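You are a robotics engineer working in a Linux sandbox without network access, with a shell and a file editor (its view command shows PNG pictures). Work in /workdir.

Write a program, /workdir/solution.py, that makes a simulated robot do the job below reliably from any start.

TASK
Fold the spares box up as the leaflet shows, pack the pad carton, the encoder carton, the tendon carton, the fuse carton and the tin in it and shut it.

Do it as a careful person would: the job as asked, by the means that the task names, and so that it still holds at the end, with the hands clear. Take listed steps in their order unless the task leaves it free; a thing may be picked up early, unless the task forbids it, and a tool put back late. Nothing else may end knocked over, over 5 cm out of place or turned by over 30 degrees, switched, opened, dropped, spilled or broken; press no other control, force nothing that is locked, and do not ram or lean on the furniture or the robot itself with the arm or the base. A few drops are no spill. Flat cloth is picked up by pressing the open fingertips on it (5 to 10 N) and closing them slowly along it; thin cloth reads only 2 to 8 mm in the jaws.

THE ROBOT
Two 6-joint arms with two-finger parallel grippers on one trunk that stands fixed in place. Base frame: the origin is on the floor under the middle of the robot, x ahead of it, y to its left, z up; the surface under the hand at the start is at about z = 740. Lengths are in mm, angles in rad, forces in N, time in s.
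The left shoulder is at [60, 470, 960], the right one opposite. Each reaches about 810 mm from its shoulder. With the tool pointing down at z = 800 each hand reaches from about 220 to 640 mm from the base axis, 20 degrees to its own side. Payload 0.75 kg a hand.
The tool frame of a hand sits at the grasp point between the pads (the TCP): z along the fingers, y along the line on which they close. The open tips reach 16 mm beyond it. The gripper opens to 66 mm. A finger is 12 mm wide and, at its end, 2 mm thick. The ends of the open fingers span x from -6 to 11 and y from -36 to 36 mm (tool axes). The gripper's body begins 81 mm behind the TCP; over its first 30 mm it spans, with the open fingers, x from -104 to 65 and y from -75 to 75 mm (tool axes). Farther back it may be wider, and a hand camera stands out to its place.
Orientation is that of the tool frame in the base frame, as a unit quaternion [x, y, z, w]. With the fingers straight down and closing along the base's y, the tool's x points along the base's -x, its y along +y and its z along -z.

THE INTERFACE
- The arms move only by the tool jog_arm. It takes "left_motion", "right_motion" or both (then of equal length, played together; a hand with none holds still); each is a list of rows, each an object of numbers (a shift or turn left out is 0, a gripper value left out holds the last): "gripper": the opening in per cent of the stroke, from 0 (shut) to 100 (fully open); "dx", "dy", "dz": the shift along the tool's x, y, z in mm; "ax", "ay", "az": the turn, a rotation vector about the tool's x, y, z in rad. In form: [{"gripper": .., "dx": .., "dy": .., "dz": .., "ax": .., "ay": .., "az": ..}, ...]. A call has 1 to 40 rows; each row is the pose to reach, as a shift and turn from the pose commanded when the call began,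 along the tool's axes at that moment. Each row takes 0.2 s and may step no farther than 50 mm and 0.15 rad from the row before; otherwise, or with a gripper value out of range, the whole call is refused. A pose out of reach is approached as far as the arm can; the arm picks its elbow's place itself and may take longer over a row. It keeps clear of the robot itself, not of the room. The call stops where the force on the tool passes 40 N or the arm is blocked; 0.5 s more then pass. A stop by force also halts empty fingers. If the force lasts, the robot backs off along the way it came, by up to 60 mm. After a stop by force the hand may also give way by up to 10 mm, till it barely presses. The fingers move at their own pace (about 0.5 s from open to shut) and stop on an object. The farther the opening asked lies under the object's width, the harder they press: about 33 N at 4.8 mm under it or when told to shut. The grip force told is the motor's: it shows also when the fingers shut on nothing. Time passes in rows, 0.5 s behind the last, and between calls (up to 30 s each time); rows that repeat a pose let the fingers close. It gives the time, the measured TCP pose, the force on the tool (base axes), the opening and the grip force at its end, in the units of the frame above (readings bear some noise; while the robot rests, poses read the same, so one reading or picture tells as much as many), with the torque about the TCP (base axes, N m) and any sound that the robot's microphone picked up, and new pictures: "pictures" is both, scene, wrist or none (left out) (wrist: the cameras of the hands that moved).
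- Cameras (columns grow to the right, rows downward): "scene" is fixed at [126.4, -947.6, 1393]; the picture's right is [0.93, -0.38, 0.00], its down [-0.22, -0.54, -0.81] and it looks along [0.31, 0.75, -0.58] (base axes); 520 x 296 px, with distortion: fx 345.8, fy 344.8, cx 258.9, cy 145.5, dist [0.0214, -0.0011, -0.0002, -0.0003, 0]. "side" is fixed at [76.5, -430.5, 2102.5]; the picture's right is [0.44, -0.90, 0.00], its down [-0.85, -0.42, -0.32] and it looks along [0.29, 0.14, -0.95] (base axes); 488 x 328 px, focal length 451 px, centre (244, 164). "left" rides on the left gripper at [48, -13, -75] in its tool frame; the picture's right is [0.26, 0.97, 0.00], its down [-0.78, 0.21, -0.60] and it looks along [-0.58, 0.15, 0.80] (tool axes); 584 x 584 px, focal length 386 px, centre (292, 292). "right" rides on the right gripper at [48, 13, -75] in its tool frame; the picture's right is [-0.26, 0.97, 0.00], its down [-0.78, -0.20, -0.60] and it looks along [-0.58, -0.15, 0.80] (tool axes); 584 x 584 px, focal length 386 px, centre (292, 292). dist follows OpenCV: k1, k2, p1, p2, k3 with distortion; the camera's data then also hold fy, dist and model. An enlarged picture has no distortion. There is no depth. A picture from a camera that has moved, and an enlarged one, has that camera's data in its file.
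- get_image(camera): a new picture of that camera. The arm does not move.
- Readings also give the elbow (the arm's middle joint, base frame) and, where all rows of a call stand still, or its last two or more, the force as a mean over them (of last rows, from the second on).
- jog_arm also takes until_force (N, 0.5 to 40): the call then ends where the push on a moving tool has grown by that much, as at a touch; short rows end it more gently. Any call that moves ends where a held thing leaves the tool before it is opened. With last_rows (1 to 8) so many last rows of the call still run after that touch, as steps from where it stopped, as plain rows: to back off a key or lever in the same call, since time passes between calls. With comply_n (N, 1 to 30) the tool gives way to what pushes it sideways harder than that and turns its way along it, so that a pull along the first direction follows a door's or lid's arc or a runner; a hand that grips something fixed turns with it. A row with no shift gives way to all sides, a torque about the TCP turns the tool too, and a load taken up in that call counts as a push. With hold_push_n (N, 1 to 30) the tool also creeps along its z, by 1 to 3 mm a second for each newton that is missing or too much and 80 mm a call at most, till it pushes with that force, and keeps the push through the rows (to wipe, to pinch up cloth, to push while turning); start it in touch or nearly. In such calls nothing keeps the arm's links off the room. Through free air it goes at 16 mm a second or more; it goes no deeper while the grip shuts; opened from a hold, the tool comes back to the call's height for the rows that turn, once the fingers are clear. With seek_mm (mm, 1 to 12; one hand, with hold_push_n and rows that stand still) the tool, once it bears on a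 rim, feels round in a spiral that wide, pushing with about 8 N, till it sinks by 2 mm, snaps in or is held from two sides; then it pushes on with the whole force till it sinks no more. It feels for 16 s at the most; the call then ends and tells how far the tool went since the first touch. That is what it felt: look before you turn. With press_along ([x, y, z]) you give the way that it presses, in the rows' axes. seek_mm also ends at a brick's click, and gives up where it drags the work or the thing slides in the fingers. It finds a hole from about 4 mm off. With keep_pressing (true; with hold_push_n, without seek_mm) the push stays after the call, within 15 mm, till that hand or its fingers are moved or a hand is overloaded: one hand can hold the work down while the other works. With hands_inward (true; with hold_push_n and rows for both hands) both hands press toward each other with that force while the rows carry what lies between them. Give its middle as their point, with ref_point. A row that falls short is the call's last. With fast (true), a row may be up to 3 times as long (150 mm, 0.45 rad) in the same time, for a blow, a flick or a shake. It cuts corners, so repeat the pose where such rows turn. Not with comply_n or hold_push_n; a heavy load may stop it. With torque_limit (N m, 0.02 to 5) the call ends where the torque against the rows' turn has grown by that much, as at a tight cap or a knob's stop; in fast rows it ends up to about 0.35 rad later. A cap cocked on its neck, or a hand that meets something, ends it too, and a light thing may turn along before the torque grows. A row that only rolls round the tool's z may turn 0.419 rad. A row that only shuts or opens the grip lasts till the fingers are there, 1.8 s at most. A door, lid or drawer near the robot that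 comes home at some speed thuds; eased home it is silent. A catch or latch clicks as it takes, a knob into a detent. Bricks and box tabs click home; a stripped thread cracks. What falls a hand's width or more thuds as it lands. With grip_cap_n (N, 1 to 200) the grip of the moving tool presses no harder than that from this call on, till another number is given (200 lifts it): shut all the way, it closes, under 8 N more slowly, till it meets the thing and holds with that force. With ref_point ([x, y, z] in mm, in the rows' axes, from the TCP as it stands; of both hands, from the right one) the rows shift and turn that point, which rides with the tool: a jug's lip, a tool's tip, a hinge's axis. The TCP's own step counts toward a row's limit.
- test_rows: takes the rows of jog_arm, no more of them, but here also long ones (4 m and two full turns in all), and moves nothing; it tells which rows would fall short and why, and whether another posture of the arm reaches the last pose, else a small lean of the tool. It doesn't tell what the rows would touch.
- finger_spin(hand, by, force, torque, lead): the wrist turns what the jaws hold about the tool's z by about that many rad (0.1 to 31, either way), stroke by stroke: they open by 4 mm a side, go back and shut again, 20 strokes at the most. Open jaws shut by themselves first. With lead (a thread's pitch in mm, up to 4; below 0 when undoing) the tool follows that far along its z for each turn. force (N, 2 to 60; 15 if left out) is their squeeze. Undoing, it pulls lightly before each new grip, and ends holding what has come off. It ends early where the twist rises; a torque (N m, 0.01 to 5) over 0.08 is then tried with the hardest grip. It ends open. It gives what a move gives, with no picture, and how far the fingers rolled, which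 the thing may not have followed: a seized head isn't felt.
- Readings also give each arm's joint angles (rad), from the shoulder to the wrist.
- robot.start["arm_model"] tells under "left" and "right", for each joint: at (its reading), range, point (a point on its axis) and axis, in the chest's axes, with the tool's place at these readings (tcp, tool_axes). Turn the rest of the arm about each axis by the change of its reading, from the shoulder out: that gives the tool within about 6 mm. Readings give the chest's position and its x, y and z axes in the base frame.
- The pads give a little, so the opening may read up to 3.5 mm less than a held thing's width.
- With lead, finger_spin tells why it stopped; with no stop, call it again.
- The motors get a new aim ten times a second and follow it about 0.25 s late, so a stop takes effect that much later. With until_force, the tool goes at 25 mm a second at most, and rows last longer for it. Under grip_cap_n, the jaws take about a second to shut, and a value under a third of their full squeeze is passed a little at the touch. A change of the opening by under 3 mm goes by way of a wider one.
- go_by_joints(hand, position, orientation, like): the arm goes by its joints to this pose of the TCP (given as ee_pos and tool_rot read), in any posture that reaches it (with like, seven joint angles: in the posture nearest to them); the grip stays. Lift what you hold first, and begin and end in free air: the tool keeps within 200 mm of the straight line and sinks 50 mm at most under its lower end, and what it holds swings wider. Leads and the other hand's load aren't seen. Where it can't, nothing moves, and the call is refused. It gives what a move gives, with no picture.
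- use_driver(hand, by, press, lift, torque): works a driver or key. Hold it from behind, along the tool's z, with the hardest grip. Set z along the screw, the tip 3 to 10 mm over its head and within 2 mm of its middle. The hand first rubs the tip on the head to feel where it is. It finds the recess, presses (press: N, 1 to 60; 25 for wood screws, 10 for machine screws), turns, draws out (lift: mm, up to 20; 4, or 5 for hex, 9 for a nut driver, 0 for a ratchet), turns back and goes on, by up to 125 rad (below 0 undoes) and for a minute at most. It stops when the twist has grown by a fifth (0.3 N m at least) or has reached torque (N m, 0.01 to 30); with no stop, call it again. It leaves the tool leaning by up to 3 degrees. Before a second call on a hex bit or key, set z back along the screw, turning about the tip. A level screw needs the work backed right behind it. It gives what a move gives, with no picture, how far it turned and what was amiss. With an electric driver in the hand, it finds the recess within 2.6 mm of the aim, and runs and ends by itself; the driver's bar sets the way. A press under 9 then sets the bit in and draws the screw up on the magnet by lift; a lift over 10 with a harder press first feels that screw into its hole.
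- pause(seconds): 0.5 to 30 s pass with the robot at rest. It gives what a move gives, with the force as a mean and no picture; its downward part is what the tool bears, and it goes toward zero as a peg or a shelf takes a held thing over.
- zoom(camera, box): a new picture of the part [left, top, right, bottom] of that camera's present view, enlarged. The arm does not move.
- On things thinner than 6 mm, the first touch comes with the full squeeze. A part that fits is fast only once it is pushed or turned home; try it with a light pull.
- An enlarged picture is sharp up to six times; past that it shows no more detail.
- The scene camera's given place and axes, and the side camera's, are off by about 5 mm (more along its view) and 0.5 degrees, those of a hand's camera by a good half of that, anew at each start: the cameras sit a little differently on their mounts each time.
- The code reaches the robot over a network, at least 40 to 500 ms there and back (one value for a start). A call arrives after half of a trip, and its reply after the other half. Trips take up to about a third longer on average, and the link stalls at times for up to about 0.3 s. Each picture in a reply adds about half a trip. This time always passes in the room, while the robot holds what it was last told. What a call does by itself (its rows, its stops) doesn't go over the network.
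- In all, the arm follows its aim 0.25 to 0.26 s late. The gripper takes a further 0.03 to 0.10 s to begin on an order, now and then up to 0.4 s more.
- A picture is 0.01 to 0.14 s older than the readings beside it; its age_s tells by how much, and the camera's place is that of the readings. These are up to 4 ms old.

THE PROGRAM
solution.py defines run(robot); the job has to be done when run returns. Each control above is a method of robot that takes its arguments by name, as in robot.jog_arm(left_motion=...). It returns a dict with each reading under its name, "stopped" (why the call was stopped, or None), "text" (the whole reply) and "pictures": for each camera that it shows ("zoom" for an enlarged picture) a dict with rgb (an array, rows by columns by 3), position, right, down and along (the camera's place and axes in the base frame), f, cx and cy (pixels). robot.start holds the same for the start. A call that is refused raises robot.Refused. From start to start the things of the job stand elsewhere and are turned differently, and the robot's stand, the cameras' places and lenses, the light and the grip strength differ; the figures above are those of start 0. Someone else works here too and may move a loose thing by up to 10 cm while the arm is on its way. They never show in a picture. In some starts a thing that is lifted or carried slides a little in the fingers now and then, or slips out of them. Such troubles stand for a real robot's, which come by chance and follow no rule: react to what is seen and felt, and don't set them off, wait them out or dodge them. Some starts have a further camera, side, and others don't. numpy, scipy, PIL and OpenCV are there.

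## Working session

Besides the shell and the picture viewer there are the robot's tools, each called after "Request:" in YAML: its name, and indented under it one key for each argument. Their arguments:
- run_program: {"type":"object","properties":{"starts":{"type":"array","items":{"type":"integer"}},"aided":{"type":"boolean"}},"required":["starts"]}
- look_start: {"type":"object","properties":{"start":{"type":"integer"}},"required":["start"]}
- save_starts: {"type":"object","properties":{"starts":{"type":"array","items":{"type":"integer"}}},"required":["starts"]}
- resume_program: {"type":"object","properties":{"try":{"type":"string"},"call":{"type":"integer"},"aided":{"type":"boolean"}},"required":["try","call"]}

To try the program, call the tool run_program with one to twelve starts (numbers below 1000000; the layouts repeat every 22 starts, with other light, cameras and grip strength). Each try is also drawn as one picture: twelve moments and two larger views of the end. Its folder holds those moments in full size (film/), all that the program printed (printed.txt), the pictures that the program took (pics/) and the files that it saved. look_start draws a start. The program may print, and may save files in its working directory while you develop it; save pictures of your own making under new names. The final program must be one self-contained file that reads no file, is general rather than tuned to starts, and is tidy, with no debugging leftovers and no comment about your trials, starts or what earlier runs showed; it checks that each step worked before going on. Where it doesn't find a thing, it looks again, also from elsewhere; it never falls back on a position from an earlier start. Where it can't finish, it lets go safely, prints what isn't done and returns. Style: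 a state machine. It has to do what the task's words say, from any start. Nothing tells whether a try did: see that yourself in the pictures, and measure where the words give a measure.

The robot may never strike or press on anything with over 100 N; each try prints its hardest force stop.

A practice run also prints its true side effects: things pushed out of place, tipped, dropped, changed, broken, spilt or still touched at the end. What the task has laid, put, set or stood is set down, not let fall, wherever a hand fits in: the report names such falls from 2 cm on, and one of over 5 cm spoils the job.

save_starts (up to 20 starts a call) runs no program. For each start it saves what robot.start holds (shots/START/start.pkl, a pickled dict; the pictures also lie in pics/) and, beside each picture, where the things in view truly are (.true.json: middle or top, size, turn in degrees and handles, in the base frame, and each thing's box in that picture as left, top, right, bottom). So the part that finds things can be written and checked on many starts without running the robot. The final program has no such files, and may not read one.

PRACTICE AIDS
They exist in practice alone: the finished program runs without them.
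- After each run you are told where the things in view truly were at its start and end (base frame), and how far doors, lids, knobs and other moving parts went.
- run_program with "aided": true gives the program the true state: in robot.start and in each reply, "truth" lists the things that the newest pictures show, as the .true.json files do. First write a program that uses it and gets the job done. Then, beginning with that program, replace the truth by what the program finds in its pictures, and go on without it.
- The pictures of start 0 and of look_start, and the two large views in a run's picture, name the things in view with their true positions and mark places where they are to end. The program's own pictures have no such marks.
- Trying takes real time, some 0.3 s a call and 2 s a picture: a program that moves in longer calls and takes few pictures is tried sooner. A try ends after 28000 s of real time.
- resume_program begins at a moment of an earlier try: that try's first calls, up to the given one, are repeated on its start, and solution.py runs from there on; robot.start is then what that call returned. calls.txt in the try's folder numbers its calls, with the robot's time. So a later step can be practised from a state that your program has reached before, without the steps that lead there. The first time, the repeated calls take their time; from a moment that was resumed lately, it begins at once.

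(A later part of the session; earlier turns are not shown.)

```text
truly, at the start (base frame, mm): spares box middle [371.0, -184.0, 741.0], turned 178.0 degrees; pad carton middle [295.0, 175.0, 749.0], turned 79.0 degrees; spares box inside top [371.0, -186.0, 743.0], turned 178.0 degrees; encoder carton middle [600.0, 189.0, 750.0], turned -59.0 degrees; tendon carton middle [464.0, 200.0, 749.0], turned 20.0 degrees; fuse carton middle [532.0, 72.0, 749.0], turned 26.0 degrees; tin middle [321.0, -14.0, 752.0], turned 163.0 degrees; spares box front wall middle [376.0, -72.0, 741.0], turned to -0.0 degrees (shut 90.0, open 0.0); spares box left side middle [478.0, -188.0, 741.0], turned to -0.0 degrees (shut 90.0, open 0.0); spares box right side middle [264.0, -180.0, 741.0], turned to 0.0 degrees (shut 90.0, open 0.0); spares box back wall middle [367.0, -296.0, 741.0], turned to -0.0 degrees (shut 90.0, open 0.0); spares box wall top middle [377.0, -43.0, 741.0], turned to 0.0 degrees (shut 90.0, open 0.0); spares box left front ear middle [483.0, -76.0, 742.0], turned to -0.0 degrees (shut 90.0, open 0.0); spares box right front ear middle [269.0, -67.0, 741.0], turned to 0.0 degrees (shut 90.0, open 0.0); spares box inner wall middle [378.0, -15.0, 741.0], turned to 0.0 degrees (shut 90.0, open 0.0); spares box left back ear middle [474.0, -300.0, 741.0], turned to 0.0 degrees (shut 90.0, open 0.0)
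truly, at the end (base frame, mm): spares box middle [399.0, -31.0, 741.0], turned 178.0 degrees; pad carton middle [362.0, -73.0, 752.0], turned 87.0 degrees; spares box inside top [399.0, -33.0, 743.0], turned 178.0 degrees; encoder carton middle [424.0, -84.0, 753.0], turned -91.0 degrees; tendon carton middle [366.0, 3.0, 752.0], turned -92.0 degrees; fuse carton middle [428.0, 13.0, 752.0], turned -1.0 degrees; tin middle [425.0, -32.0, 752.0], turned -122.0 degrees; spares box right back ear middle [343.0, -112.0, 767.0], turned to 89.6 degrees (shut 90.0, open 0.0); spares box back wall middle [396.0, -118.0, 767.0], turned to 89.9 degrees (shut 90.0, open 0.0); spares box left back ear middle [449.0, -116.0, 767.0], turned to 89.8 degrees (shut 90.0, open 0.0); tennis ball middle [475.0, -680.0, 777.0], turned -70.0 degrees; small white tray middle [475.0, -680.0, 751.0], turned -70.0 degrees; spares box wall top middle [402.0, 52.0, 793.0], turned to 81.3 degrees (shut 90.0, open 0.0); spares box right front ear middle [350.0, 54.0, 767.0], turned to 89.6 degrees (shut 90.0, open 0.0); spares box front wall middle [402.0, 56.0, 767.0], turned to 89.5 degrees (shut 90.0, open 0.0); spares box inner wall middle [402.0, 49.0, 768.0], turned to 97.9 degrees (shut 90.0, open 0.0)
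truly, parts that move: spares box front wall turns from 90 (shut) to 0 (open) degrees: -0 at the start, -0.2 to 90.1 on the way, 89.5 at the end; spares box left side turns from 90 (shut) to 0 (open) degrees: -0 at the start, -0 to 139.9 on the way, 89.4 at the end; spares box right side turns from 90 (shut) to 0 (open) degrees: 0 at the start, 0 to 141.4 on the way, 89.4 at the end; spares box back wall turns from 90 (shut) to 0 (open) degrees: -0 at the start, -0.8 to 90.5 on the way, 89.9 at the end; spares box wall top turns from 90 (shut) to 0 (open) degrees: 0 at the start, 0 to 93.4 on the way, 81.3 at the end; spares box left front ear turns from 90 (shut) to 0 (open) degrees: -0 at the start, -11 to 149.2 on the way, 89.6 at the end; spares box right front ear turns from 90 (shut) to 0 (open) degrees: 0 at the start, -14.2 to 150.8 on the way, 89.6 at the end; spares box inner wall turns from 90 (shut) to 0 (open) degrees: 0 at the start, 0 to 109.9 on the way, 97.9 at the end
Trouble with the packing: the tendon carton is not where it was.
The box is folded, packed and shut.

start 142: the program ran to its end; ended at 1537 s after 778 calls; force stops 0; side effects: none; picture: runs/096_start142/film.png
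truly, at the start (base frame, mm): spares box middle [396.0, -192.0, 742.0], turned 177.0 degrees; pad carton middle [521.0, 144.0, 749.0], turned 28.0 degrees; spares box inside top [396.0, -193.0, 743.0], turned 177.0 degrees; encoder carton middle [545.0, 33.0, 750.0], turned 103.0 degrees; tendon carton middle [413.0, 146.0, 749.0], turned 61.0 degrees; fuse carton middle [420.0, 72.0, 749.0], turned -86.0 degrees; tin middle [311.0, 68.0, 749.0], turned 23.0 degrees; spares box right front ear middle [296.0, -73.0, 742.0], turned to -0.0 degrees (shut 90.0, open 0.0); spares box right side middle [289.0, -185.0, 742.0], turned to -0.0 degrees (shut 90.0, open 0.0); spares box front wall middle [403.0, -80.0, 742.0], turned to -0.0 degrees (shut 90.0, open 0.0); spares box wall top middle [405.0, -51.0, 742.0], turned to -0.0 degrees (shut 90.0, open 0.0); spares box inner wall middle [407.0, -22.0, 742.0], turned to 0.0 degrees (shut 90.0, open 0.0); spares box left front ear middle [510.0, -86.0, 742.0], turned to -0.0 degrees (shut 90.0, open 0.0); spares box right back ear middle [283.0, -297.0, 742.0], turned to -0.0 degrees (shut 90.0, open 0.0); spares box left side middle [503.0, -198.0, 742.0], turned to -0.0 degrees (shut 90.0, open 0.0); spares box back wall middle [389.0, -304.0, 742.0], turned to -0.1 degrees (shut 90.0, open 0.0)
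truly, at the end (base frame, mm): spares box middle [383.0, -36.0, 741.0], turned -179.0 degrees; pad carton middle [349.0, -76.0, 752.0], turned -89.0 degrees; spares box inside top [383.0, -38.0, 743.0], turned -179.0 degrees; encoder carton middle [413.0, -89.0, 753.0], turned 93.0 degrees; tendon carton middle [349.0, -2.0, 752.0], turned 92.0 degrees; fuse carton middle [410.0, 11.0, 752.0], turned -179.0 degrees; tin middle [406.0, -36.0, 752.0], turned 144.0 degrees; tennis ball middle [521.0, -620.0, 777.0], turned -119.0 degrees; spares box right back ear middle [331.0, -121.0, 767.0], turned to 89.5 degrees (shut 90.0, open 0.0); spares box back wall middle [384.0, -123.0, 767.0], turned to 89.2 degrees (shut 90.0, open 0.0); small white tray middle [521.0, -620.0, 751.0], turned -119.0 degrees; spares box left back ear middle [438.0, -119.0, 767.0], turned to 89.5 degrees (shut 90.0, open 0.0); spares box wall top middle [381.0, 47.0, 793.0], turned to 78.9 degrees (shut 90.0, open 0.0); leaflet middle [701.0, -286.0, 873.0], turned -91.0 degrees; spares box front wall middle [381.0, 50.0, 767.0], turned to 89.6 degrees (shut 90.0, open 0.0); spares box lid middle [383.0, -42.0, 789.0], turned to 93.1 degrees (shut 90.0, open 0.0)
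truly, parts that move: spares box right front ear turns from 90 (shut) to 0 (open) degrees: -0 at the start, -10.5 to 150.7 on the way, 89.6 at the end; spares box right side turns from 90 (shut) to 0 (open) degrees: -0 at the start, -0 to 139.6 on the way, 89.5 at the end; spares box front wall turns from 90 (shut) to 0 (open) degrees: -0 at the start, -0.2 to 90 on the way, 89.6 at the end; spares box wall top turns from 90 (shut) to 0 (open) degrees: -0 at the start, -0 to 89.4 on the way, 78.9 at the end; spares box inner wall turns from 90 (shut) to 0 (open) degrees: 0 at the start, -2 to 110.5 on the way, 100.2 at the end; spares box left front ear turns from 90 (shut) to 0 (open) degrees: -0 at the start, -7.2 to 150.1 on the way, 89.6 at the end; spares box right back ear turns from 90 (shut) to 0 (open) degrees: -0 at the start, -10.4 to 150.6 on the way, 89.5 at the end; spares box left side turns from 90 (shut) to 0 (open) degrees: -0 at the start, -0 to 138.1 on the way, 89.5 at the end
Trouble with the packing: no hand can take the fuse carton.
Trouble with the packing: no hand can take the fuse carton.
Trouble with the packing: the right hand has no free way.
The box is folded, packed and shut.

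start 143: the program ran to its end; ended at 1490 s after 706 calls; force stops 1, the hardest at 40 N; side effects: none; picture: runs/096_start143/film.png
truly, at the start (base frame, mm): spares box middle [474.0, -125.0, 742.0], turned -176.0 degrees; pad carton middle [642.0, 170.0, 749.0], turned 169.0 degrees; spares box inside top [474.0, -126.0, 743.0], turned -176.0 degrees; encoder carton middle [318.0, 96.0, 750.0], turned -162.0 degrees; tendon carton middle [449.0, 133.0, 749.0], turned -173.0 degrees; fuse carton middle [557.0, 153.0, 749.0], turned -40.0 degrees; tin middle [341.0, -12.0, 752.0], turned 161.0 degrees; spares box right side middle [367.0, -132.0, 741.0], turned to -0.0 degrees (shut 90.0, open 0.0); spares box right front ear middle [360.0, -20.0, 741.0], turned to -0.0 degrees (shut 90.0, open 0.0); spares box right back ear middle [375.0, -244.0, 741.0], turned to 0.0 degrees (shut 90.0, open 0.0); spares box front wall middle [466.0, -13.0, 741.0], turned to 0.0 degrees (shut 90.0, open 0.0); spares box wall top middle [464.0, 16.0, 741.0], turned to -0.0 degrees (shut 90.0, open 0.0); spares box back wall middle [482.0, -237.0, 742.0], turned to -0.0 degrees (shut 90.0, open 0.0); spares box inner wall middle [462.0, 44.0, 742.0], turned to -0.0 degrees (shut 90.0, open 0.0); spares box left side middle [581.0, -117.0, 741.0], turned to -0.0 degrees (shut 90.0, open 0.0); spares box right lid wing middle [393.0, -354.0, 741.0], turned to 0.0 degrees (shut 90.0, open 0.0)
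truly, at the end (base frame, mm): spares box middle [385.0, -27.0, 741.0], turned -180.0 degrees; pad carton middle [353.0, -69.0, 752.0], turned 91.0 degrees; spares box inside top [385.0, -29.0, 743.0], turned -180.0 degrees; encoder carton middle [414.0, -79.0, 753.0], turned 91.0 degrees; tendon carton middle [349.0, 4.0, 752.0], turned 91.0 degrees; fuse carton middle [412.0, 15.0, 752.0], turned 180.0 degrees; tin middle [414.0, -24.0, 752.0], turned 56.0 degrees; tennis ball middle [473.0, -655.0, 777.0], turned -86.0 degrees; spares box back wall middle [385.0, -115.0, 767.0], turned to 88.2 degrees (shut 90.0, open 0.0); spares box right back ear middle [332.0, -110.0, 767.0], turned to 90.6 degrees (shut 90.0, open 0.0); spares box left back ear middle [438.0, -110.0, 767.0], turned to 90.7 degrees (shut 90.0, open 0.0); small white tray middle [473.0, -655.0, 751.0], turned -86.0 degrees; spares box wall top middle [385.0, 56.0, 793.0], turned to 78.0 degrees (shut 90.0, open 0.0); spares box right front ear middle [332.0, 56.0, 767.0], turned to 89.6 degrees (shut 90.0, open 0.0); spares box front wall middle [385.0, 59.0, 767.0], turned to 89.6 degrees (shut 90.0, open 0.0); spares box lid middle [385.0, -34.0, 789.0], turned to 94.2 degrees (shut 90.0, open 0.0)
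truly, parts that move: spares box right side turns from 90 (shut) to 0 (open) degrees: -0 at the start, -0.1 to 139.3 on the way, 89.6 at the end; spares box right front ear turns from 90 (shut) to 0 (open) degrees: -0 at the start, -9.6 to 150.3 on the way, 89.6 at the end; spares box right back ear turns from 90 (shut) to 0 (open) degrees: 0 at the start, -9.6 to 149.6 on the way, 90.6 at the end; spares box front wall turns from 90 (shut) to 0 (open) degrees: 0 at the start, -0.2 to 92.8 on the way, 89.6 at the end; spares box wall top turns from 90 (shut) to 0 (open) degrees: -0 at the start, -0.1 to 80.8 on the way, 78 at the end; spares box back wall turns from 90 (shut) to 0 (open) degrees: -0 at the start, -0.8 to 90.5 on the way, 88.2 at the end; spares box inner wall turns from 90 (shut) to 0 (open) degrees: -0 at the start, -0 to 122.4 on the way, 101 at the end; spares box left side turns from 90 (shut) to 0 (open) degrees: -0 at the start, -0 to 138.3 on the way, 89.6 at the end
Trouble with the front wall: stopped in row 1 (left hand): the force on the tool passed its limit at 40 N (the readings are from after the stop); the commanded pose is now the measured one.
The box is folded, packed and shut.

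start 144: the program ran to its end; ended at 1482 s after 780 calls; force stops 0; side effects: none; picture: runs/096_start144/film.png
truly, at the start (base frame, mm): spares box middle [316.0, -248.0, 741.0], turned -167.0 degrees; pad carton middle [461.0, -43.0, 749.0], turned 80.0 degrees; spares box inside top [316.0, -250.0, 743.0], turned -167.0 degrees; encoder carton middle [548.0, -48.0, 750.0], turned -55.0 degrees; tendon carton middle [556.0, 137.0, 749.0], turned 51.0 degrees; fuse carton middle [345.0, 54.0, 749.0], turned 64.0 degrees; tin middle [639.0, 80.0, 749.0], turned 49.0 degrees; spares box left side middle [420.0, -224.0, 741.0], turned to -0.0 degrees (shut 90.0, open 0.0); spares box front wall middle [291.0, -139.0, 741.0], turned to -0.0 degrees (shut 90.0, open 0.0); spares box back wall middle [342.0, -358.0, 741.0], turned to -0.0 degrees (shut 90.0, open 0.0); spares box left front ear middle [395.0, -114.0, 741.0], turned to -0.0 degrees (shut 90.0, open 0.0); spares box wall top middle [284.0, -111.0, 741.0], turned to -0.0 degrees (shut 90.0, open 0.0); spares box right side middle [212.0, -273.0, 741.0], turned to -0.0 degrees (shut 90.0, open 0.0); spares box left back ear middle [446.0, -333.0, 741.0], turned to 0.0 degrees (shut 90.0, open 0.0); spares box inner wall middle [277.0, -83.0, 741.0], turned to -0.0 degrees (shut 90.0, open 0.0); spares box right front ear middle [186.0, -163.0, 741.0], turned to -0.0 degrees (shut 90.0, open 0.0)
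truly, at the end (base frame, mm): spares box middle [384.0, -25.0, 741.0], turned 180.0 degrees; pad carton middle [351.0, -68.0, 752.0], turned 90.0 degrees; spares box inside top [384.0, -27.0, 743.0], turned 180.0 degrees; encoder carton middle [413.0, -71.0, 753.0], turned 90.0 degrees; tendon carton middle [351.0, 7.0, 752.0], turned -90.0 degrees; fuse carton middle [411.0, 18.0, 752.0], turned 179.0 degrees; tin middle [412.0, -24.0, 752.0], turned 9.0 degrees; spares box right back ear middle [330.0, -108.0, 767.0], turned to 89.8 degrees (shut 90.0, open 0.0); spares box back wall middle [384.0, -113.0, 767.0], turned to 87.8 degrees (shut 90.0, open 0.0); spares box left back ear middle [437.0, -109.0, 767.0], turned to 89.8 degrees (shut 90.0, open 0.0); tennis ball middle [522.0, -665.0, 777.0], turned -50.0 degrees; spares box wall top middle [384.0, 58.0, 793.0], turned to 87.2 degrees (shut 90.0, open 0.0); spares box right front ear middle [332.0, 58.0, 767.0], turned to 89.6 degrees (shut 90.0, open 0.0); small white tray middle [522.0, -665.0, 751.0], turned -50.0 degrees; spares box front wall middle [384.0, 62.0, 767.0], turned to 89.4 degrees (shut 90.0, open 0.0); spares box inner wall middle [384.0, 55.0, 768.0], turned to 92.1 degrees (shut 90.0, open 0.0)
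truly, parts that move: spares box left side turns from 90 (shut) to 0 (open) degrees: -0 at the start, -0 to 141.8 on the way, 89.6 at the end; spares box front wall turns from 90 (shut) to 0 (open) degrees: -0 at the start, -0.2 to 90.5 on the way, 89.4 at the end; spares box back wall turns from 90 (shut) to 0 (open) degrees: -0 at the start, -1.2 to 90.5 on the way, 87.8 at the end; spares box left front ear turns from 90 (shut) to 0 (open) degrees: -0 at the start, -11.4 to 149 on the way, 89.6 at the end; spares box wall top turns from 90 (shut) to 0 (open) degrees: -0 at the start, -0 to 97.9 on the way, 87.2 at the end; spares box right side turns from 90 (shut) to 0 (open) degrees: -0 at the start, -0 to 142.4 on the way, 89.6 at the end; spares box left back ear turns from 90 (shut) to 0 (open) degrees: 0 at the start, -11.6 to 150 on the way, 89.8 at the end; spares box inner wall turns from 90 (shut) to 0 (open) degrees: -0 at the start, -0 to 109.4 on the way, 92.1 at the end
Trouble with the lid's wings and flap: the right hand has not got the card.
The box is folded, packed and shut.

start 146: the program ran to its end; ended at 1416 s after 672 calls; force stops 0; side effects: none; picture: runs/096_start146/film.png
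truly, at the start (base frame, mm): spares box middle [352.0, -164.0, 741.0], turned -176.0 degrees; pad carton middle [352.0, 107.0, 749.0], turned 105.0 degrees; spares box inside top [352.0, -166.0, 743.0], turned -176.0 degrees; encoder carton middle [333.0, 206.0, 750.0], turned 29.0 degrees; tendon carton middle [562.0, 183.0, 749.0], turned -138.0 degrees; fuse carton middle [433.0, 133.0, 749.0], turned 119.0 degrees; tin middle [636.0, 120.0, 749.0], turned 178.0 degrees; spares box front wall middle [343.0, -52.0, 741.0], turned to -0.0 degrees (shut 90.0, open 0.0); spares box inner wall middle [339.0, 5.0, 741.0], turned to -0.0 degrees (shut 90.0, open 0.0); spares box wall top middle [341.0, -23.0, 741.0], turned to -0.0 degrees (shut 90.0, open 0.0); spares box right front ear middle [237.0, -60.0, 741.0], turned to -0.0 degrees (shut 90.0, open 0.0); spares box right side middle [245.0, -172.0, 741.0], turned to -0.0 degrees (shut 90.0, open 0.0); spares box left front ear middle [450.0, -43.0, 741.0], turned to -0.0 degrees (shut 90.0, open 0.0); spares box left side middle [459.0, -155.0, 741.0], turned to -0.0 degrees (shut 90.0, open 0.0); spares box back wall middle [361.0, -276.0, 741.0], turned to -0.0 degrees (shut 90.0, open 0.0); spares box right back ear middle [254.0, -284.0, 741.0], turned to 0.0 degrees (shut 90.0, open 0.0)
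truly, at the end (base frame, mm): spares box middle [380.0, -34.0, 741.0], turned 177.0 degrees; pad carton middle [346.0, -72.0, 752.0], turned -93.0 degrees; spares box inside top [380.0, -36.0, 743.0], turned 177.0 degrees; encoder carton middle [407.0, -85.0, 753.0], turned -91.0 degrees; tendon carton middle [348.0, 5.0, 752.0], turned 86.0 degrees; fuse carton middle [408.0, 12.0, 752.0], turned -1.0 degrees; tin middle [406.0, -35.0, 752.0], turned -170.0 degrees; tennis ball middle [449.0, -665.0, 777.0], turned -67.0 degrees; spares box back wall middle [375.0, -121.0, 767.0], turned to 88.2 degrees (shut 90.0, open 0.0); spares box right back ear middle [323.0, -114.0, 767.0], turned to 90.4 degrees (shut 90.0, open 0.0); small white tray middle [449.0, -665.0, 751.0], turned -67.0 degrees; spares box wall top middle [385.0, 49.0, 793.0], turned to 77.9 degrees (shut 90.0, open 0.0); spares box right front ear middle [332.0, 52.0, 767.0], turned to 89.6 degrees (shut 90.0, open 0.0); spares box front wall middle [385.0, 53.0, 767.0], turned to 89.6 degrees (shut 90.0, open 0.0); spares box lid middle [380.0, -41.0, 789.0], turned to 94.0 degrees (shut 90.0, open 0.0); spares box inner wall middle [385.0, 46.0, 769.0], turned to 101.1 degrees (shut 90.0, open 0.0)
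truly, parts that move: spares box front wall turns from 90 (shut) to 0 (open) degrees: -0 at the start, -0.2 to 90.5 on the way, 89.6 at the end; spares box inner wall turns from 90 (shut) to 0 (open) degrees: -0 at the start, -0.1 to 120.9 on the way, 101.1 at the end; spares box wall top turns from 90 (shut) to 0 (open) degrees: -0 at the start, -0 to 81.4 on the way, 77.9 at the end; spares box right front ear turns from 90 (shut) to 0 (open) degrees: -0 at the start, -15.6 to 150.1 on the way, 89.6 at the end; spares box right side turns from 90 (shut) to 0 (open) degrees: -0 at the start, -0 to 141.9 on the way, 89.6 at the end; spares box left front ear turns from 90 (shut) to 0 (open) degrees: -0 at the start, -8.7 to 148.6 on the way, 89.6 at the end; spares box left side turns from 90 (shut) to 0 (open) degrees: -0 at the start, -0 to 140.5 on the way, 89.6 at the end; spares box back wall turns from 90 (shut) to 0 (open) degrees: -0 at the start, -0.7 to 90.5 on the way, 88.2 at the end
The box is folded, packed and shut.

start 147: the program ran to its end; ended at 1258 s after 707 calls; force stops 0; side effects: none; picture: runs/096_start147/film.png
truly, at the start (base frame, mm): spares box middle [412.0, -226.0, 741.0], turned -151.0 degrees; pad carton middle [287.0, 0.0, 749.0], turned 167.0 degrees; spares box inside top [413.0, -227.0, 743.0], turned -151.0 degrees; encoder carton middle [380.0, 30.0, 750.0], turned -39.0 degrees; tendon carton middle [416.0, 139.0, 749.0], turned 126.0 degrees; fuse carton middle [547.0, 55.0, 749.0], turned 31.0 degrees; tin middle [607.0, -97.0, 749.0], turned -127.0 degrees; spares box right side middle [319.0, -278.0, 741.0], turned to -0.0 degrees (shut 90.0, open 0.0); spares box right front ear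 middle [264.0, -180.0, 741.0], turned to -0.0 degrees (shut 90.0, open 0.0); spares box front wall middle [357.0, -128.0, 741.0], turned to -0.0 degrees (shut 90.0, open 0.0); spares box wall top middle [343.0, -103.0, 741.0], turned to -0.0 degrees (shut 90.0, open 0.0); spares box right back ear middle [373.0, -376.0, 741.0], turned to 0.0 degrees (shut 90.0, open 0.0); spares box back wall middle [467.0, -324.0, 741.0], turned to -0.0 degrees (shut 90.0, open 0.0); spares box inner wall middle [329.0, -78.0, 741.0], turned to -0.0 degrees (shut 90.0, open 0.0); spares box left side middle [506.0, -174.0, 741.0], turned to -0.0 degrees (shut 90.0, open 0.0); spares box left front ear middle [451.0, -75.0, 741.0], turned to -0.0 degrees (shut 90.0, open 0.0)
truly, at the end (base frame, mm): spares box middle [388.0, -38.0, 741.0], turned -180.0 degrees; pad carton middle [354.0, -77.0, 752.0], turned 90.0 degrees; spares box inside top [388.0, -40.0, 743.0], turned -180.0 degrees; encoder carton middle [418.0, -89.0, 753.0], turned -89.0 degrees; fuse carton middle [414.0, 12.0, 752.0], turned 2.0 degrees; tin middle [417.0, -30.0, 752.0], turned -66.0 degrees; spares box back wall middle [389.0, -126.0, 767.0], turned to 87.7 degrees (shut 90.0, open 0.0); spares box left back ear middle [442.0, -121.0, 767.0], turned to 89.8 degrees (shut 90.0, open 0.0); tennis ball middle [428.0, -706.0, 777.0], turned -75.0 degrees; small white tray middle [428.0, -706.0, 751.0], turned -75.0 degrees; spares box wall top middle [388.0, 45.0, 793.0], turned to 80.1 degrees (shut 90.0, open 0.0); spares box lid middle [389.0, -45.0, 790.0], turned to 94.0 degrees (shut 90.0, open 0.0); spares box right front ear middle [336.0, 45.0, 767.0], turned to 89.6 degrees (shut 90.0, open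 0.0); spares box front wall middle [388.0, 48.0, 767.0], turned to 89.5 degrees (shut 90.0, open 0.0); spares box right lid wing middle [311.0, -43.0, 770.0], turned to 89.3 degrees (shut 90.0, open 0.0); spares box inner wall middle [388.0, 41.0, 768.0], turned to 99.0 degrees (shut 90.0, open 0.0)
truly, parts that move: spares box right side turns from 90 (shut) to 0 (open) degrees: -0 at the start, -0 to 139.6 on the way, 89.5 at the end; spares box right front ear turns from 90 (shut) to 0 (open) degrees: -0 at the start, -10.3 to 150.3 on the way, 89.6 at the end; spares box front wall turns from 90 (shut) to 0 (open) degrees: -0 at the start, -0.2 to 90.5 on the way, 89.5 at the end; spares box wall top turns from 90 (shut) to 0 (open) degrees: -0 at the start, -0 to 96.1 on the way, 80.1 at the end; spares box right back ear turns from 90 (shut) to 0 (open) degrees: 0 at the start, -10.3 to 150.5 on the way, 89.8 at the end; spares box back wall turns from 90 (shut) to 0 (open) degrees: -0 at the start, -1 to 90.5 on the way, 87.7 at the end; spares box inner wall turns from 90 (shut) to 0 (open) degrees: -0 at the start, -0.9 to 108.1 on the way, 99 at the end; spares box left side turns from 90 (shut) to 0 (open) degrees: -0 at the start, -0 to 137.8 on the way, 89.5 at the end
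The box is folded, packed and shut.

start 150: the program ran to its end; ended at 1527 s after 747 calls; force stops 0; side effects: none; picture: runs/096_start150/film.png
truly, at the start (base frame, mm): spares box middle [440.0, -136.0, 741.0], turned 157.0 degrees; pad carton middle [453.0, 40.0, 752.0], turned -98.0 degrees; spares box inside top [439.0, -138.0, 743.0], turned 157.0 degrees; encoder carton middle [539.0, 115.0, 750.0], turned -148.0 degrees; tendon carton middle [578.0, 31.0, 751.0], turned -95.0 degrees; fuse carton middle [299.0, 157.0, 749.0], turned -32.0 degrees; tin middle [660.0, 116.0, 749.0], turned -15.0 degrees; spares box right front ear middle [386.0, 9.0, 742.0], turned to -0.0 degrees (shut 90.0, open 0.0); spares box right side middle [342.0, -94.0, 741.0], turned to 0.0 degrees (shut 90.0, open 0.0); spares box right back ear middle [298.0, -197.0, 741.0], turned to 0.0 degrees (shut 90.0, open 0.0); spares box inner wall middle [507.0, 20.0, 741.0], turned to 0.0 degrees (shut 90.0, open 0.0); spares box wall top middle [496.0, -7.0, 741.0], turned to 0.0 degrees (shut 90.0, open 0.0); spares box front wall middle [484.0, -33.0, 741.0], turned to -0.0 degrees (shut 90.0, open 0.0); spares box back wall middle [396.0, -240.0, 741.0], turned to 0.0 degrees (shut 90.0, open 0.0); spares box right lid wing middle [264.0, -303.0, 741.0], turned to 0.0 degrees (shut 90.0, open 0.0); spares box lid middle [354.0, -338.0, 741.0], turned to 0.0 degrees (shut 90.0, open 0.0)
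truly, at the end (base frame, mm): spares box middle [385.0, -39.0, 741.0], turned 177.0 degrees; pad carton middle [348.0, -78.0, 752.0], turned -93.0 degrees; spares box inside top [385.0, -41.0, 743.0], turned 177.0 degrees; encoder carton middle [412.0, -92.0, 753.0], turned 88.0 degrees; tendon carton middle [354.0, -4.0, 752.0], turned 87.0 degrees; fuse carton middle [415.0, 4.0, 752.0], turned 176.0 degrees; tin middle [415.0, -39.0, 752.0], turned -92.0 degrees; spares box back wall middle [380.0, -126.0, 767.0], turned to 88.4 degrees (shut 90.0, open 0.0); spares box right back ear middle [327.0, -119.0, 767.0], turned to 89.5 degrees (shut 90.0, open 0.0); spares box left back ear middle [433.0, -126.0, 767.0], turned to 89.5 degrees (shut 90.0, open 0.0); spares box lid middle [384.0, -46.0, 789.0], turned to 93.9 degrees (shut 90.0, open 0.0); spares box wall top middle [390.0, 44.0, 793.0], turned to 76.7 degrees (shut 90.0, open 0.0); spares box right front ear middle [337.0, 47.0, 767.0], turned to 89.6 degrees (shut 90.0, open 0.0); spares box right lid wing middle [308.0, -39.0, 769.0], turned to 90.2 degrees (shut 90.0, open 0.0); spares box front wall middle [390.0, 47.0, 767.0], turned to 89.6 degrees (shut 90.0, open 0.0); spares box right side middle [303.0, -34.0, 767.0], turned to 89.6 degrees (shut 90.0, open 0.0)
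truly, parts that move: spares box right front ear turns from 90 (shut) to 0 (open) degrees: -0 at the start, -12 to 150.2 on the way, 89.6 at the end; spares box right side turns from 90 (shut) to 0 (open) degrees: 0 at the start, 0 to 140.4 on the way, 89.6 at the end; spares box right back ear turns from 90 (shut) to 0 (open) degrees: 0 at the start, -11.9 to 150.4 on the way, 89.5 at the end; spares box inner wall turns from 90 (shut) to 0 (open) degrees: 0 at the start, -0.1 to 124.7 on the way, 102.3 at the end; spares box wall top turns from 90 (shut) to 0 (open) degrees: 0 at the start, -0.1 to 81.7 on the way, 76.7 at the end; spares box front wall turns from 90 (shut) to 0 (open) degrees: -0 at the start, -0.2 to 91.3 on the way, 89.6 at the end; spares box back wall turns from 90 (shut) to 0 (open) degrees: 0 at the start, -0.8 to 90.5 on the way, 88.4 at the end; spares box right lid wing turns from 90 (shut) to 0 (open) degrees: 0 at the start, 0 to 162.1 on the way, 90.2 at the end
Trouble with the side walls: the left hand can't reach [580.  21. 747.].
The box is folded, packed and shut.

start 151: the program ran to its end; ended at 1514 s after 749 calls; force stops 0; side effects: none; picture: runs/096_start151/film.png
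truly, at the start (base frame, mm): spares box middle [444.0, -112.0, 741.0], turned -169.0 degrees; pad carton middle [274.0, 191.0, 749.0], turned -86.0 degrees; spares box inside top [444.0, -114.0, 743.0], turned -169.0 degrees; encoder carton middle [431.0, 142.0, 750.0], turned -111.0 degrees; tendon carton middle [523.0, 132.0, 749.0], turned -149.0 degrees; fuse carton middle [433.0, 221.0, 749.0], turned 100.0 degrees; tin middle [617.0, 96.0, 749.0], turned 91.0 degrees; spares box right front ear middle [318.0, -22.0, 741.0], turned to -0.0 degrees (shut 90.0, open 0.0); spares box right side middle [339.0, -132.0, 741.0], turned to -0.0 degrees (shut 90.0, open 0.0); spares box front wall middle [423.0, -2.0, 741.0], turned to -0.0 degrees (shut 90.0, open 0.0); spares box wall top middle [418.0, 26.0, 741.0], turned to -0.0 degrees (shut 90.0, open 0.0); spares box inner wall middle [413.0, 54.0, 741.0], turned to -0.0 degrees (shut 90.0, open 0.0); spares box right back ear middle [359.0, -242.0, 741.0], turned to 0.0 degrees (shut 90.0, open 0.0); spares box back wall middle [465.0, -223.0, 741.0], turned to -0.0 degrees (shut 90.0, open 0.0); spares box left front ear middle [528.0, 18.0, 741.0], turned to -0.0 degrees (shut 90.0, open 0.0); spares box left side middle [549.0, -93.0, 741.0], turned to -0.0 degrees (shut 90.0, open 0.0)
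truly, at the end (base frame, mm): spares box middle [384.0, -38.0, 741.0], turned 179.0 degrees; pad carton middle [230.0, 176.0, 749.0], turned -87.0 degrees; spares box inside top [384.0, -40.0, 743.0], turned 179.0 degrees; encoder carton middle [410.0, -89.0, 753.0], turned -89.0 degrees; tendon carton middle [347.0, -5.0, 752.0], turned 91.0 degrees; fuse carton middle [409.0, 7.0, 752.0], turned 1.0 degrees; tin middle [409.0, -36.0, 752.0], turned 62.0 degrees; spares box lid flap middle [380.0, -334.0, 825.0], turned to 58.7 degrees (shut 90.0, open 0.0); spares box right lid wing middle [305.0, -248.0, 801.0], turned to 91.1 degrees (shut 90.0, open 0.0); spares box lid middle [381.0, -251.0, 781.0], turned to -2.0 degrees (shut 90.0, open 0.0); spares box left lid wing middle [458.0, -250.0, 801.0], turned to 91.7 degrees (shut 90.0, open 0.0); spares box back wall middle [383.0, -149.0, 750.0], turned to 18.6 degrees (shut 90.0, open 0.0); spares box right back ear middle [330.0, -122.0, 767.0], turned to 86.1 degrees (shut 90.0, open 0.0); tennis ball middle [469.0, -657.0, 777.0], turned -57.0 degrees; spares box left back ear middle [437.0, -124.0, 768.0], turned to 85.6 degrees (shut 90.0, open 0.0); small white tray middle [469.0, -657.0, 751.0], turned -57.0 degrees
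truly, parts that move: spares box right front ear turns from 90 (shut) to 0 (open) degrees: -0 at the start, -14 to 150.3 on the way, 89.6 at the end; spares box right side turns from 90 (shut) to 0 (open) degrees: -0 at the start, -0 to 141.4 on the way, 89 at the end; spares box front wall turns from 90 (shut) to 0 (open) degrees: -0 at the start, -0.2 to 90.5 on the way, 89.6 at the end; spares box wall top turns from 90 (shut) to 0 (open) degrees: -0 at the start, -0 to 79.8 on the way, 76.2 at the end; spares box inner wall turns from 90 (shut) to 0 (open) degrees: -0 at the start, -0.1 to 121.9 on the way, 102.7 at the end; spares box right back ear turns from 90 (shut) to 0 (open) degrees: 0 at the start, -14 to 150.2 on the way, 86.1 at the end; spares box back wall turns from 90 (shut) to 0 (open) degrees: -0 at the start, -0.6 to 21.9 on the way, 18.6 at the end; spares box left front ear turns from 90 (shut) to 0 (open) degrees: -0 at the start, -9.8 to 149.6 on the way, 89.6 at the end
Trouble with the packing: no hand can take the pad carton.
Trouble with the packing: no hand can take the pad carton.
Trouble with the packing: no hand can take the pad carton.
Trouble with the packing: no hand can take the pad carton.
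Trouble with the packing: no hand can take the pad carton.
Trouble with the packing: no hand can take the pad carton.
Trouble with the packing: no hand can take the pad carton.
Trouble with the packing: no hand can take the pad carton.
Trouble with the packing: no hand can take the pad carton.
Not done: the packing; shutting the lid.

start 152: the program ran to its end; ended at 1347 s after 700 calls; force stops 1, the hardest at 40 N; side effects: none; picture: runs/096_start152/film.png
truly, at the start (base frame, mm): spares box middle [465.0, -214.0, 741.0], turned -171.0 degrees; pad carton middle [328.0, 23.0, 749.0], turned -135.0 degrees; spares box inside top [466.0, -216.0, 743.0], turned -171.0 degrees; encoder carton middle [360.0, 120.0, 750.0], turned -105.0 degrees; tendon carton middle [510.0, 48.0, 749.0], turned 91.0 degrees; fuse carton middle [593.0, 119.0, 749.0], turned -142.0 degrees; tin middle [566.0, -1.0, 749.0], turned 178.0 degrees; spares box right side middle [360.0, -232.0, 741.0], turned to -0.0 degrees (shut 90.0, open 0.0); spares box right front ear middle [341.0, -121.0, 741.0], turned to -0.0 degrees (shut 90.0, open 0.0); spares box right back ear middle [378.0, -342.0, 741.0], turned to 0.0 degrees (shut 90.0, open 0.0); spares box front wall middle [447.0, -104.0, 741.0], turned to -0.0 degrees (shut 90.0, open 0.0); spares box wall top middle [442.0, -75.0, 741.0], turned to -0.0 degrees (shut 90.0, open 0.0); spares box back wall middle [484.0, -325.0, 741.0], turned to -0.0 degrees (shut 90.0, open 0.0); spares box inner wall middle [437.0, -47.0, 741.0], turned to -0.0 degrees (shut 90.0, open 0.0); spares box left side middle [571.0, -197.0, 741.0], turned to -0.0 degrees (shut 90.0, open 0.0); spares box left front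 ear middle [552.0, -86.0, 741.0], turned to -0.0 degrees (shut 90.0, open 0.0)
truly, at the end (base frame, mm): spares box middle [387.0, -38.0, 741.0], turned 176.0 degrees; pad carton middle [352.0, -75.0, 752.0], turned -94.0 degrees; spares box inside top [387.0, -40.0, 743.0], turned 176.0 degrees; encoder carton middle [410.0, -94.0, 753.0], turned -93.0 degrees; tendon carton middle [354.0, -3.0, 752.0], turned 87.0 degrees; fuse carton middle [413.0, 5.0, 752.0], turned 176.0 degrees; tin middle [414.0, -47.0, 752.0], turned 81.0 degrees; spares box back wall middle [381.0, -126.0, 767.0], turned to 87.7 degrees (shut 90.0, open 0.0); spares box right back ear middle [328.0, -118.0, 767.0], turned to 89.5 degrees (shut 90.0, open 0.0); tennis ball middle [401.0, -689.0, 777.0], turned -106.0 degrees; spares box left back ear middle [434.0, -125.0, 767.0], turned to 89.5 degrees (shut 90.0, open 0.0); small white tray middle [401.0, -689.0, 751.0], turned -106.0 degrees; spares box wall top middle [392.0, 45.0, 793.0], turned to 77.7 degrees (shut 90.0, open 0.0); spares box lid middle [386.0, -45.0, 789.0], turned to 94.6 degrees (shut 90.0, open 0.0); spares box right front ear middle [340.0, 48.0, 767.0], turned to 89.6 degrees (shut 90.0, open 0.0); spares box front wall middle [392.0, 48.0, 767.0], turned to 89.6 degrees (shut 90.0, open 0.0)
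truly, parts that move: spares box right side turns from 90 (shut) to 0 (open) degrees: -0 at the start, -0 to 140.7 on the way, 89.6 at the end; spares box right front ear turns from 90 (shut) to 0 (open) degrees: -0 at the start, -12.6 to 150.2 on the way, 89.6 at the end; spares box right back ear turns from 90 (shut) to 0 (open) degrees: 0 at the start, -12.6 to 150.4 on the way, 89.5 at the end; spares box front wall turns from 90 (shut) to 0 (open) degrees: -0 at the start, -0.2 to 92.4 on the way, 89.6 at the end; spares box wall top turns from 90 (shut) to 0 (open) degrees: -0 at the start, -0.1 to 81.2 on the way, 77.7 at the end; spares box back wall turns from 90 (shut) to 0 (open) degrees: -0 at the start, -1.1 to 90.5 on the way, 87.7 at the end; spares box inner wall turns from 90 (shut) to 0 (open) degrees: -0 at the start, -0.1 to 124.1 on the way, 101.3 at the end; spares box left side turns from 90 (shut) to 0 (open) degrees: -0 at the start, -0 to 137.8 on the way, 89.6 at the end
Trouble with the lid's wings and flap: stopped in row 8 (right hand): the force on the tool passed its limit at 40 N (the readings are from after the stop); the commanded pose is now the measured one.
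The box is folded, packed and shut.
```

```bash
cd /workdir; cat tools/sum.sh; tools/sum.sh 096 | cut -c1-260; for s in 151 142; do echo == $s; grep -E "transfer|TROUBLE|spot|search" runs/096_start$s/say.txt | cut -c1-130 | head -48; done
```

```text
#!/bin/bash
# sum.sh RUN : one block per start
for d in /workdir/runs/$1_start*; do echo "== ${d##*_start}: $(tail -1 $d/printed.txt | cut -c1-80) | $(grep '^END' $d/say.txt | cut -d' ' -f2-4)"; 
grep -E "^[0-9]+ t=" $d/say.txt | awk '{print $4}' | sort | uniq -c | awk '{printf "%s:%s ",$2,$1}' | sed -E 's/(calibrate|raise_back|lift_lid|press_lid|tuck_flap|lift_front|roll_front|withdraw|survey):1 //g; s/fold_ear:4 //'; echo
grep -E "TROUBLE|Error|STOP.*force" $d/say.txt | cut -c1-110; done
== 132: The box is folded, packed and shut. | 672 None t=1240
hold:3 overfold:4 slide:3 stand:4 tip_up:11 transfer:11 
== 133: The box is folded, packed and shut. | 651 None t=1224
hold:3 overfold:4 slide:5 stand:6 survey:2 tip_up:10 transfer:8 tuck_flap:2 withdraw:2 
  TROUBLE 620 tuck_flap the box does not look as it should
== 134: The box is folded, packed and shut. | 634 None t=1342
hold:3 overfold:4 slide:4 stand:4 tip_up:12 transfer:9 
== 137: The box is folded, packed and shut. | 645 None t=1208
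hold:3 overfold:4 search:1 slide:3 stand:5 survey:2 tip_up:10 transfer:9 withdraw:2 
  TROUBLE 532 transfer the tendon carton is not where it was
== 142: The box is folded, packed and shut. | 778 None t=1537
hold:3 overfold:4 search:3 slide:5 stand:5 survey:4 tip_up:11 transfer:13 withdraw:4 
  TROUBLE 669 transfer the right hand has no free way
  STOP 670 stopped in row 3 (right hand): the force on the tool changed by as much as was asked; the  [[3.3, -
== 143: The box is folded, packed and shut. | 706 None t=1490
hold:4 overfold:4 press_lid:2 roll_front:2 slide:6 stand:5 survey:3 tip_up:10 transfer:10 withdraw:2 
  STOP 331 stopped in row 1 (left hand): the force on the tool passed its limit at 40 N (the readings [[1.5, -
  TROUBLE 331 roll_front stopped in row 1 (left hand): the force on the tool passed its limit at 40 N (the rea
== 144: The box is folded, packed and shut. | 780 None t=1482
hold:4 overfold:4 roll_front:2 slide:4 stand:6 survey:2 tip_up:8 transfer:12 withdraw:2 
  TROUBLE 466 stand the right hand has not got the card
== 146: The box is folded, packed and shut. | 672 None t=1416
hold:3 overfold:4 slide:4 stand:5 tip_up:10 transfer:10 
== 147: The box is folded, packed and shut. | 707 None t=1256
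hold:3 overfold:4 slide:3 stand:5 tip_up:11 transfer:10 
== 150: The box is folded, packed and shut. | 747 None t=1527
hold:3 overfold:4 slide:3 stand:5 survey:2 tip_up:11 transfer:10 withdraw:2 
  TROUBLE 90 transfer the left hand can't reach [580.  21. 747.]
== 151: Not done: the packing; shutting the lid. | 748 pack t=1512
hold:3 overfold:4 search:8 slide:12 stand:5 survey:9 tip_up:9 transfer:8 withdraw:10 
== 152: The box is folded, packed and shut. | 700 None t=1345
hold:3 overfold:4 press_lid:2 slide:2 stand:4 survey:3 tip_up:11 transfer:13 withdraw:2 
  STOP 419 stopped in row 8 (right hand): the force on the tool passed its limit at 40 N (the reading [[0.2, -
  TROUBLE 419 overfold stopped in row 8 (right hand): the force on the tool passed its limit at 40 N (the read
== 151
   spot pad 0.43 [275. 191.] [274.0, 191.0]
   spot enc 0.31 [431. 140.] [431.0, 142.0]
   spot ten 0.38 [522. 131.] [523.0, 132.0]
   spot fus 0.48 [435. 226.] [433.0, 221.0]
   spot tin 0.79 [613.  94.] [617.0, 96.0]
31 t=73 fold_sides transfer l encoder carton lean 0 [510.  220.    1.2] False
48 t=94 fold_sides transfer l pad carton lean 0 [270.  235.    1.6] False
65 t=115 fold_sides transfer l tendon carton lean 10 [360.  250.   -0.2] False
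471 t=970 pack transfer l pad carton lean 28 [363.5 -77.1  -1.6] True
477 t=980 pack transfer l encoder carton lean 36 [424.3 -88.1  -4.7] True
493 t=1004 pack transfer l tendon carton lean 0 [364.8  -4.1  -1.6] True
511 t=1029 pack transfer l fuse carton lean 10 [425.9   4.9  -6.3] True
527 t=1056 pack transfer l tin lean 36 [425.2 -37.1  -0.5] True
557 t=1114 pack search pad carton
   spot pad 0.88 [232. 176.] [230.0, 176.0]
579 t=1159 pack search pad carton
   spot pad 0.86 [230. 176.] [230.0, 176.0]
601 t=1208 pack search pad carton
   spot pad 0.85 [230. 176.] [230.0, 176.0]
625 t=1269 pack search pad carton
   spot pad 0.85 [230. 176.] [230.0, 176.0]
648 t=1312 pack search pad carton
   spot pad 0.86 [230. 176.] [230.0, 176.0]
674 t=1376 pack search pad carton
   spot pad 0.86 [230. 176.] [230.0, 176.0]
700 t=1430 pack search pad carton
   spot pad 0.86 [230. 176.] [230.0, 176.0]
723 t=1470 pack search pad carton
   spot pad 0.86 [230. 176.] [230.0, 176.0]
== 142
   spot pad 0.20 [520. 143.] [521.0, 144.0]
   spot enc 0.26 [542.  34.] [545.0, 33.0]
   spot ten 0.55 [413. 146.] [413.0, 146.0]
   spot fus 0.62 [417.  71.] [420.0, 72.0]
   spot tin 0.30 [309.  68.] [311.0, 68.0]
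31 t=76 fold_sides transfer r tin lean 20 [ 555. -410.    0.] False
49 t=104 fold_sides transfer l tendon carton lean 10 [585.  175.    1.8] False
69 t=135 fold_sides transfer r fuse carton lean 43 [585.  -20.    0.2] False
77 t=149 fold_sides transfer r fuse carton lean 49 [585.  -20.    1.3] False
97 t=174 fold_sides transfer l pad carton lean 20 [525.  175.   -1.6] False
113 t=202 fold_sides transfer l encoder carton lean 36 [585.  100.    1.7] False
539 t=1111 pack transfer l pad carton lean 10 [360.7 -76.3  -1.6] True
556 t=1138 pack transfer l encoder carton lean 36 [421.6 -86.7  -4.7] True
576 t=1167 pack transfer l tendon carton lean 10 [361.3  -3.3  -4.7] True
593 t=1192 pack transfer r tin lean 10 [422.  -35.7  -4.2] True
622 t=1243 pack search fuse carton
   spot fus 0.81 [588. -17.] [589.0, -17.0]
644 t=1285 pack search fuse carton
   spot fus 0.82 [588. -17.] [589.0, -17.0]
659 t=1308 pack transfer r fuse carton lean 43 [ 540.  -365.     1.9] False
  TROUBLE 669 transfer the right hand has no free way
685 t=1355 pack search fuse carton
   spot fus 0.84 [580. -25.] [583.0, -25.0]
686 t=1355 pack transfer r fuse carton lean 36 [ 510.  -395.     0.8] False
700 t=1383 pack transfer r fuse carton lean 10 [412.7   2.3  -6.3] True
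```

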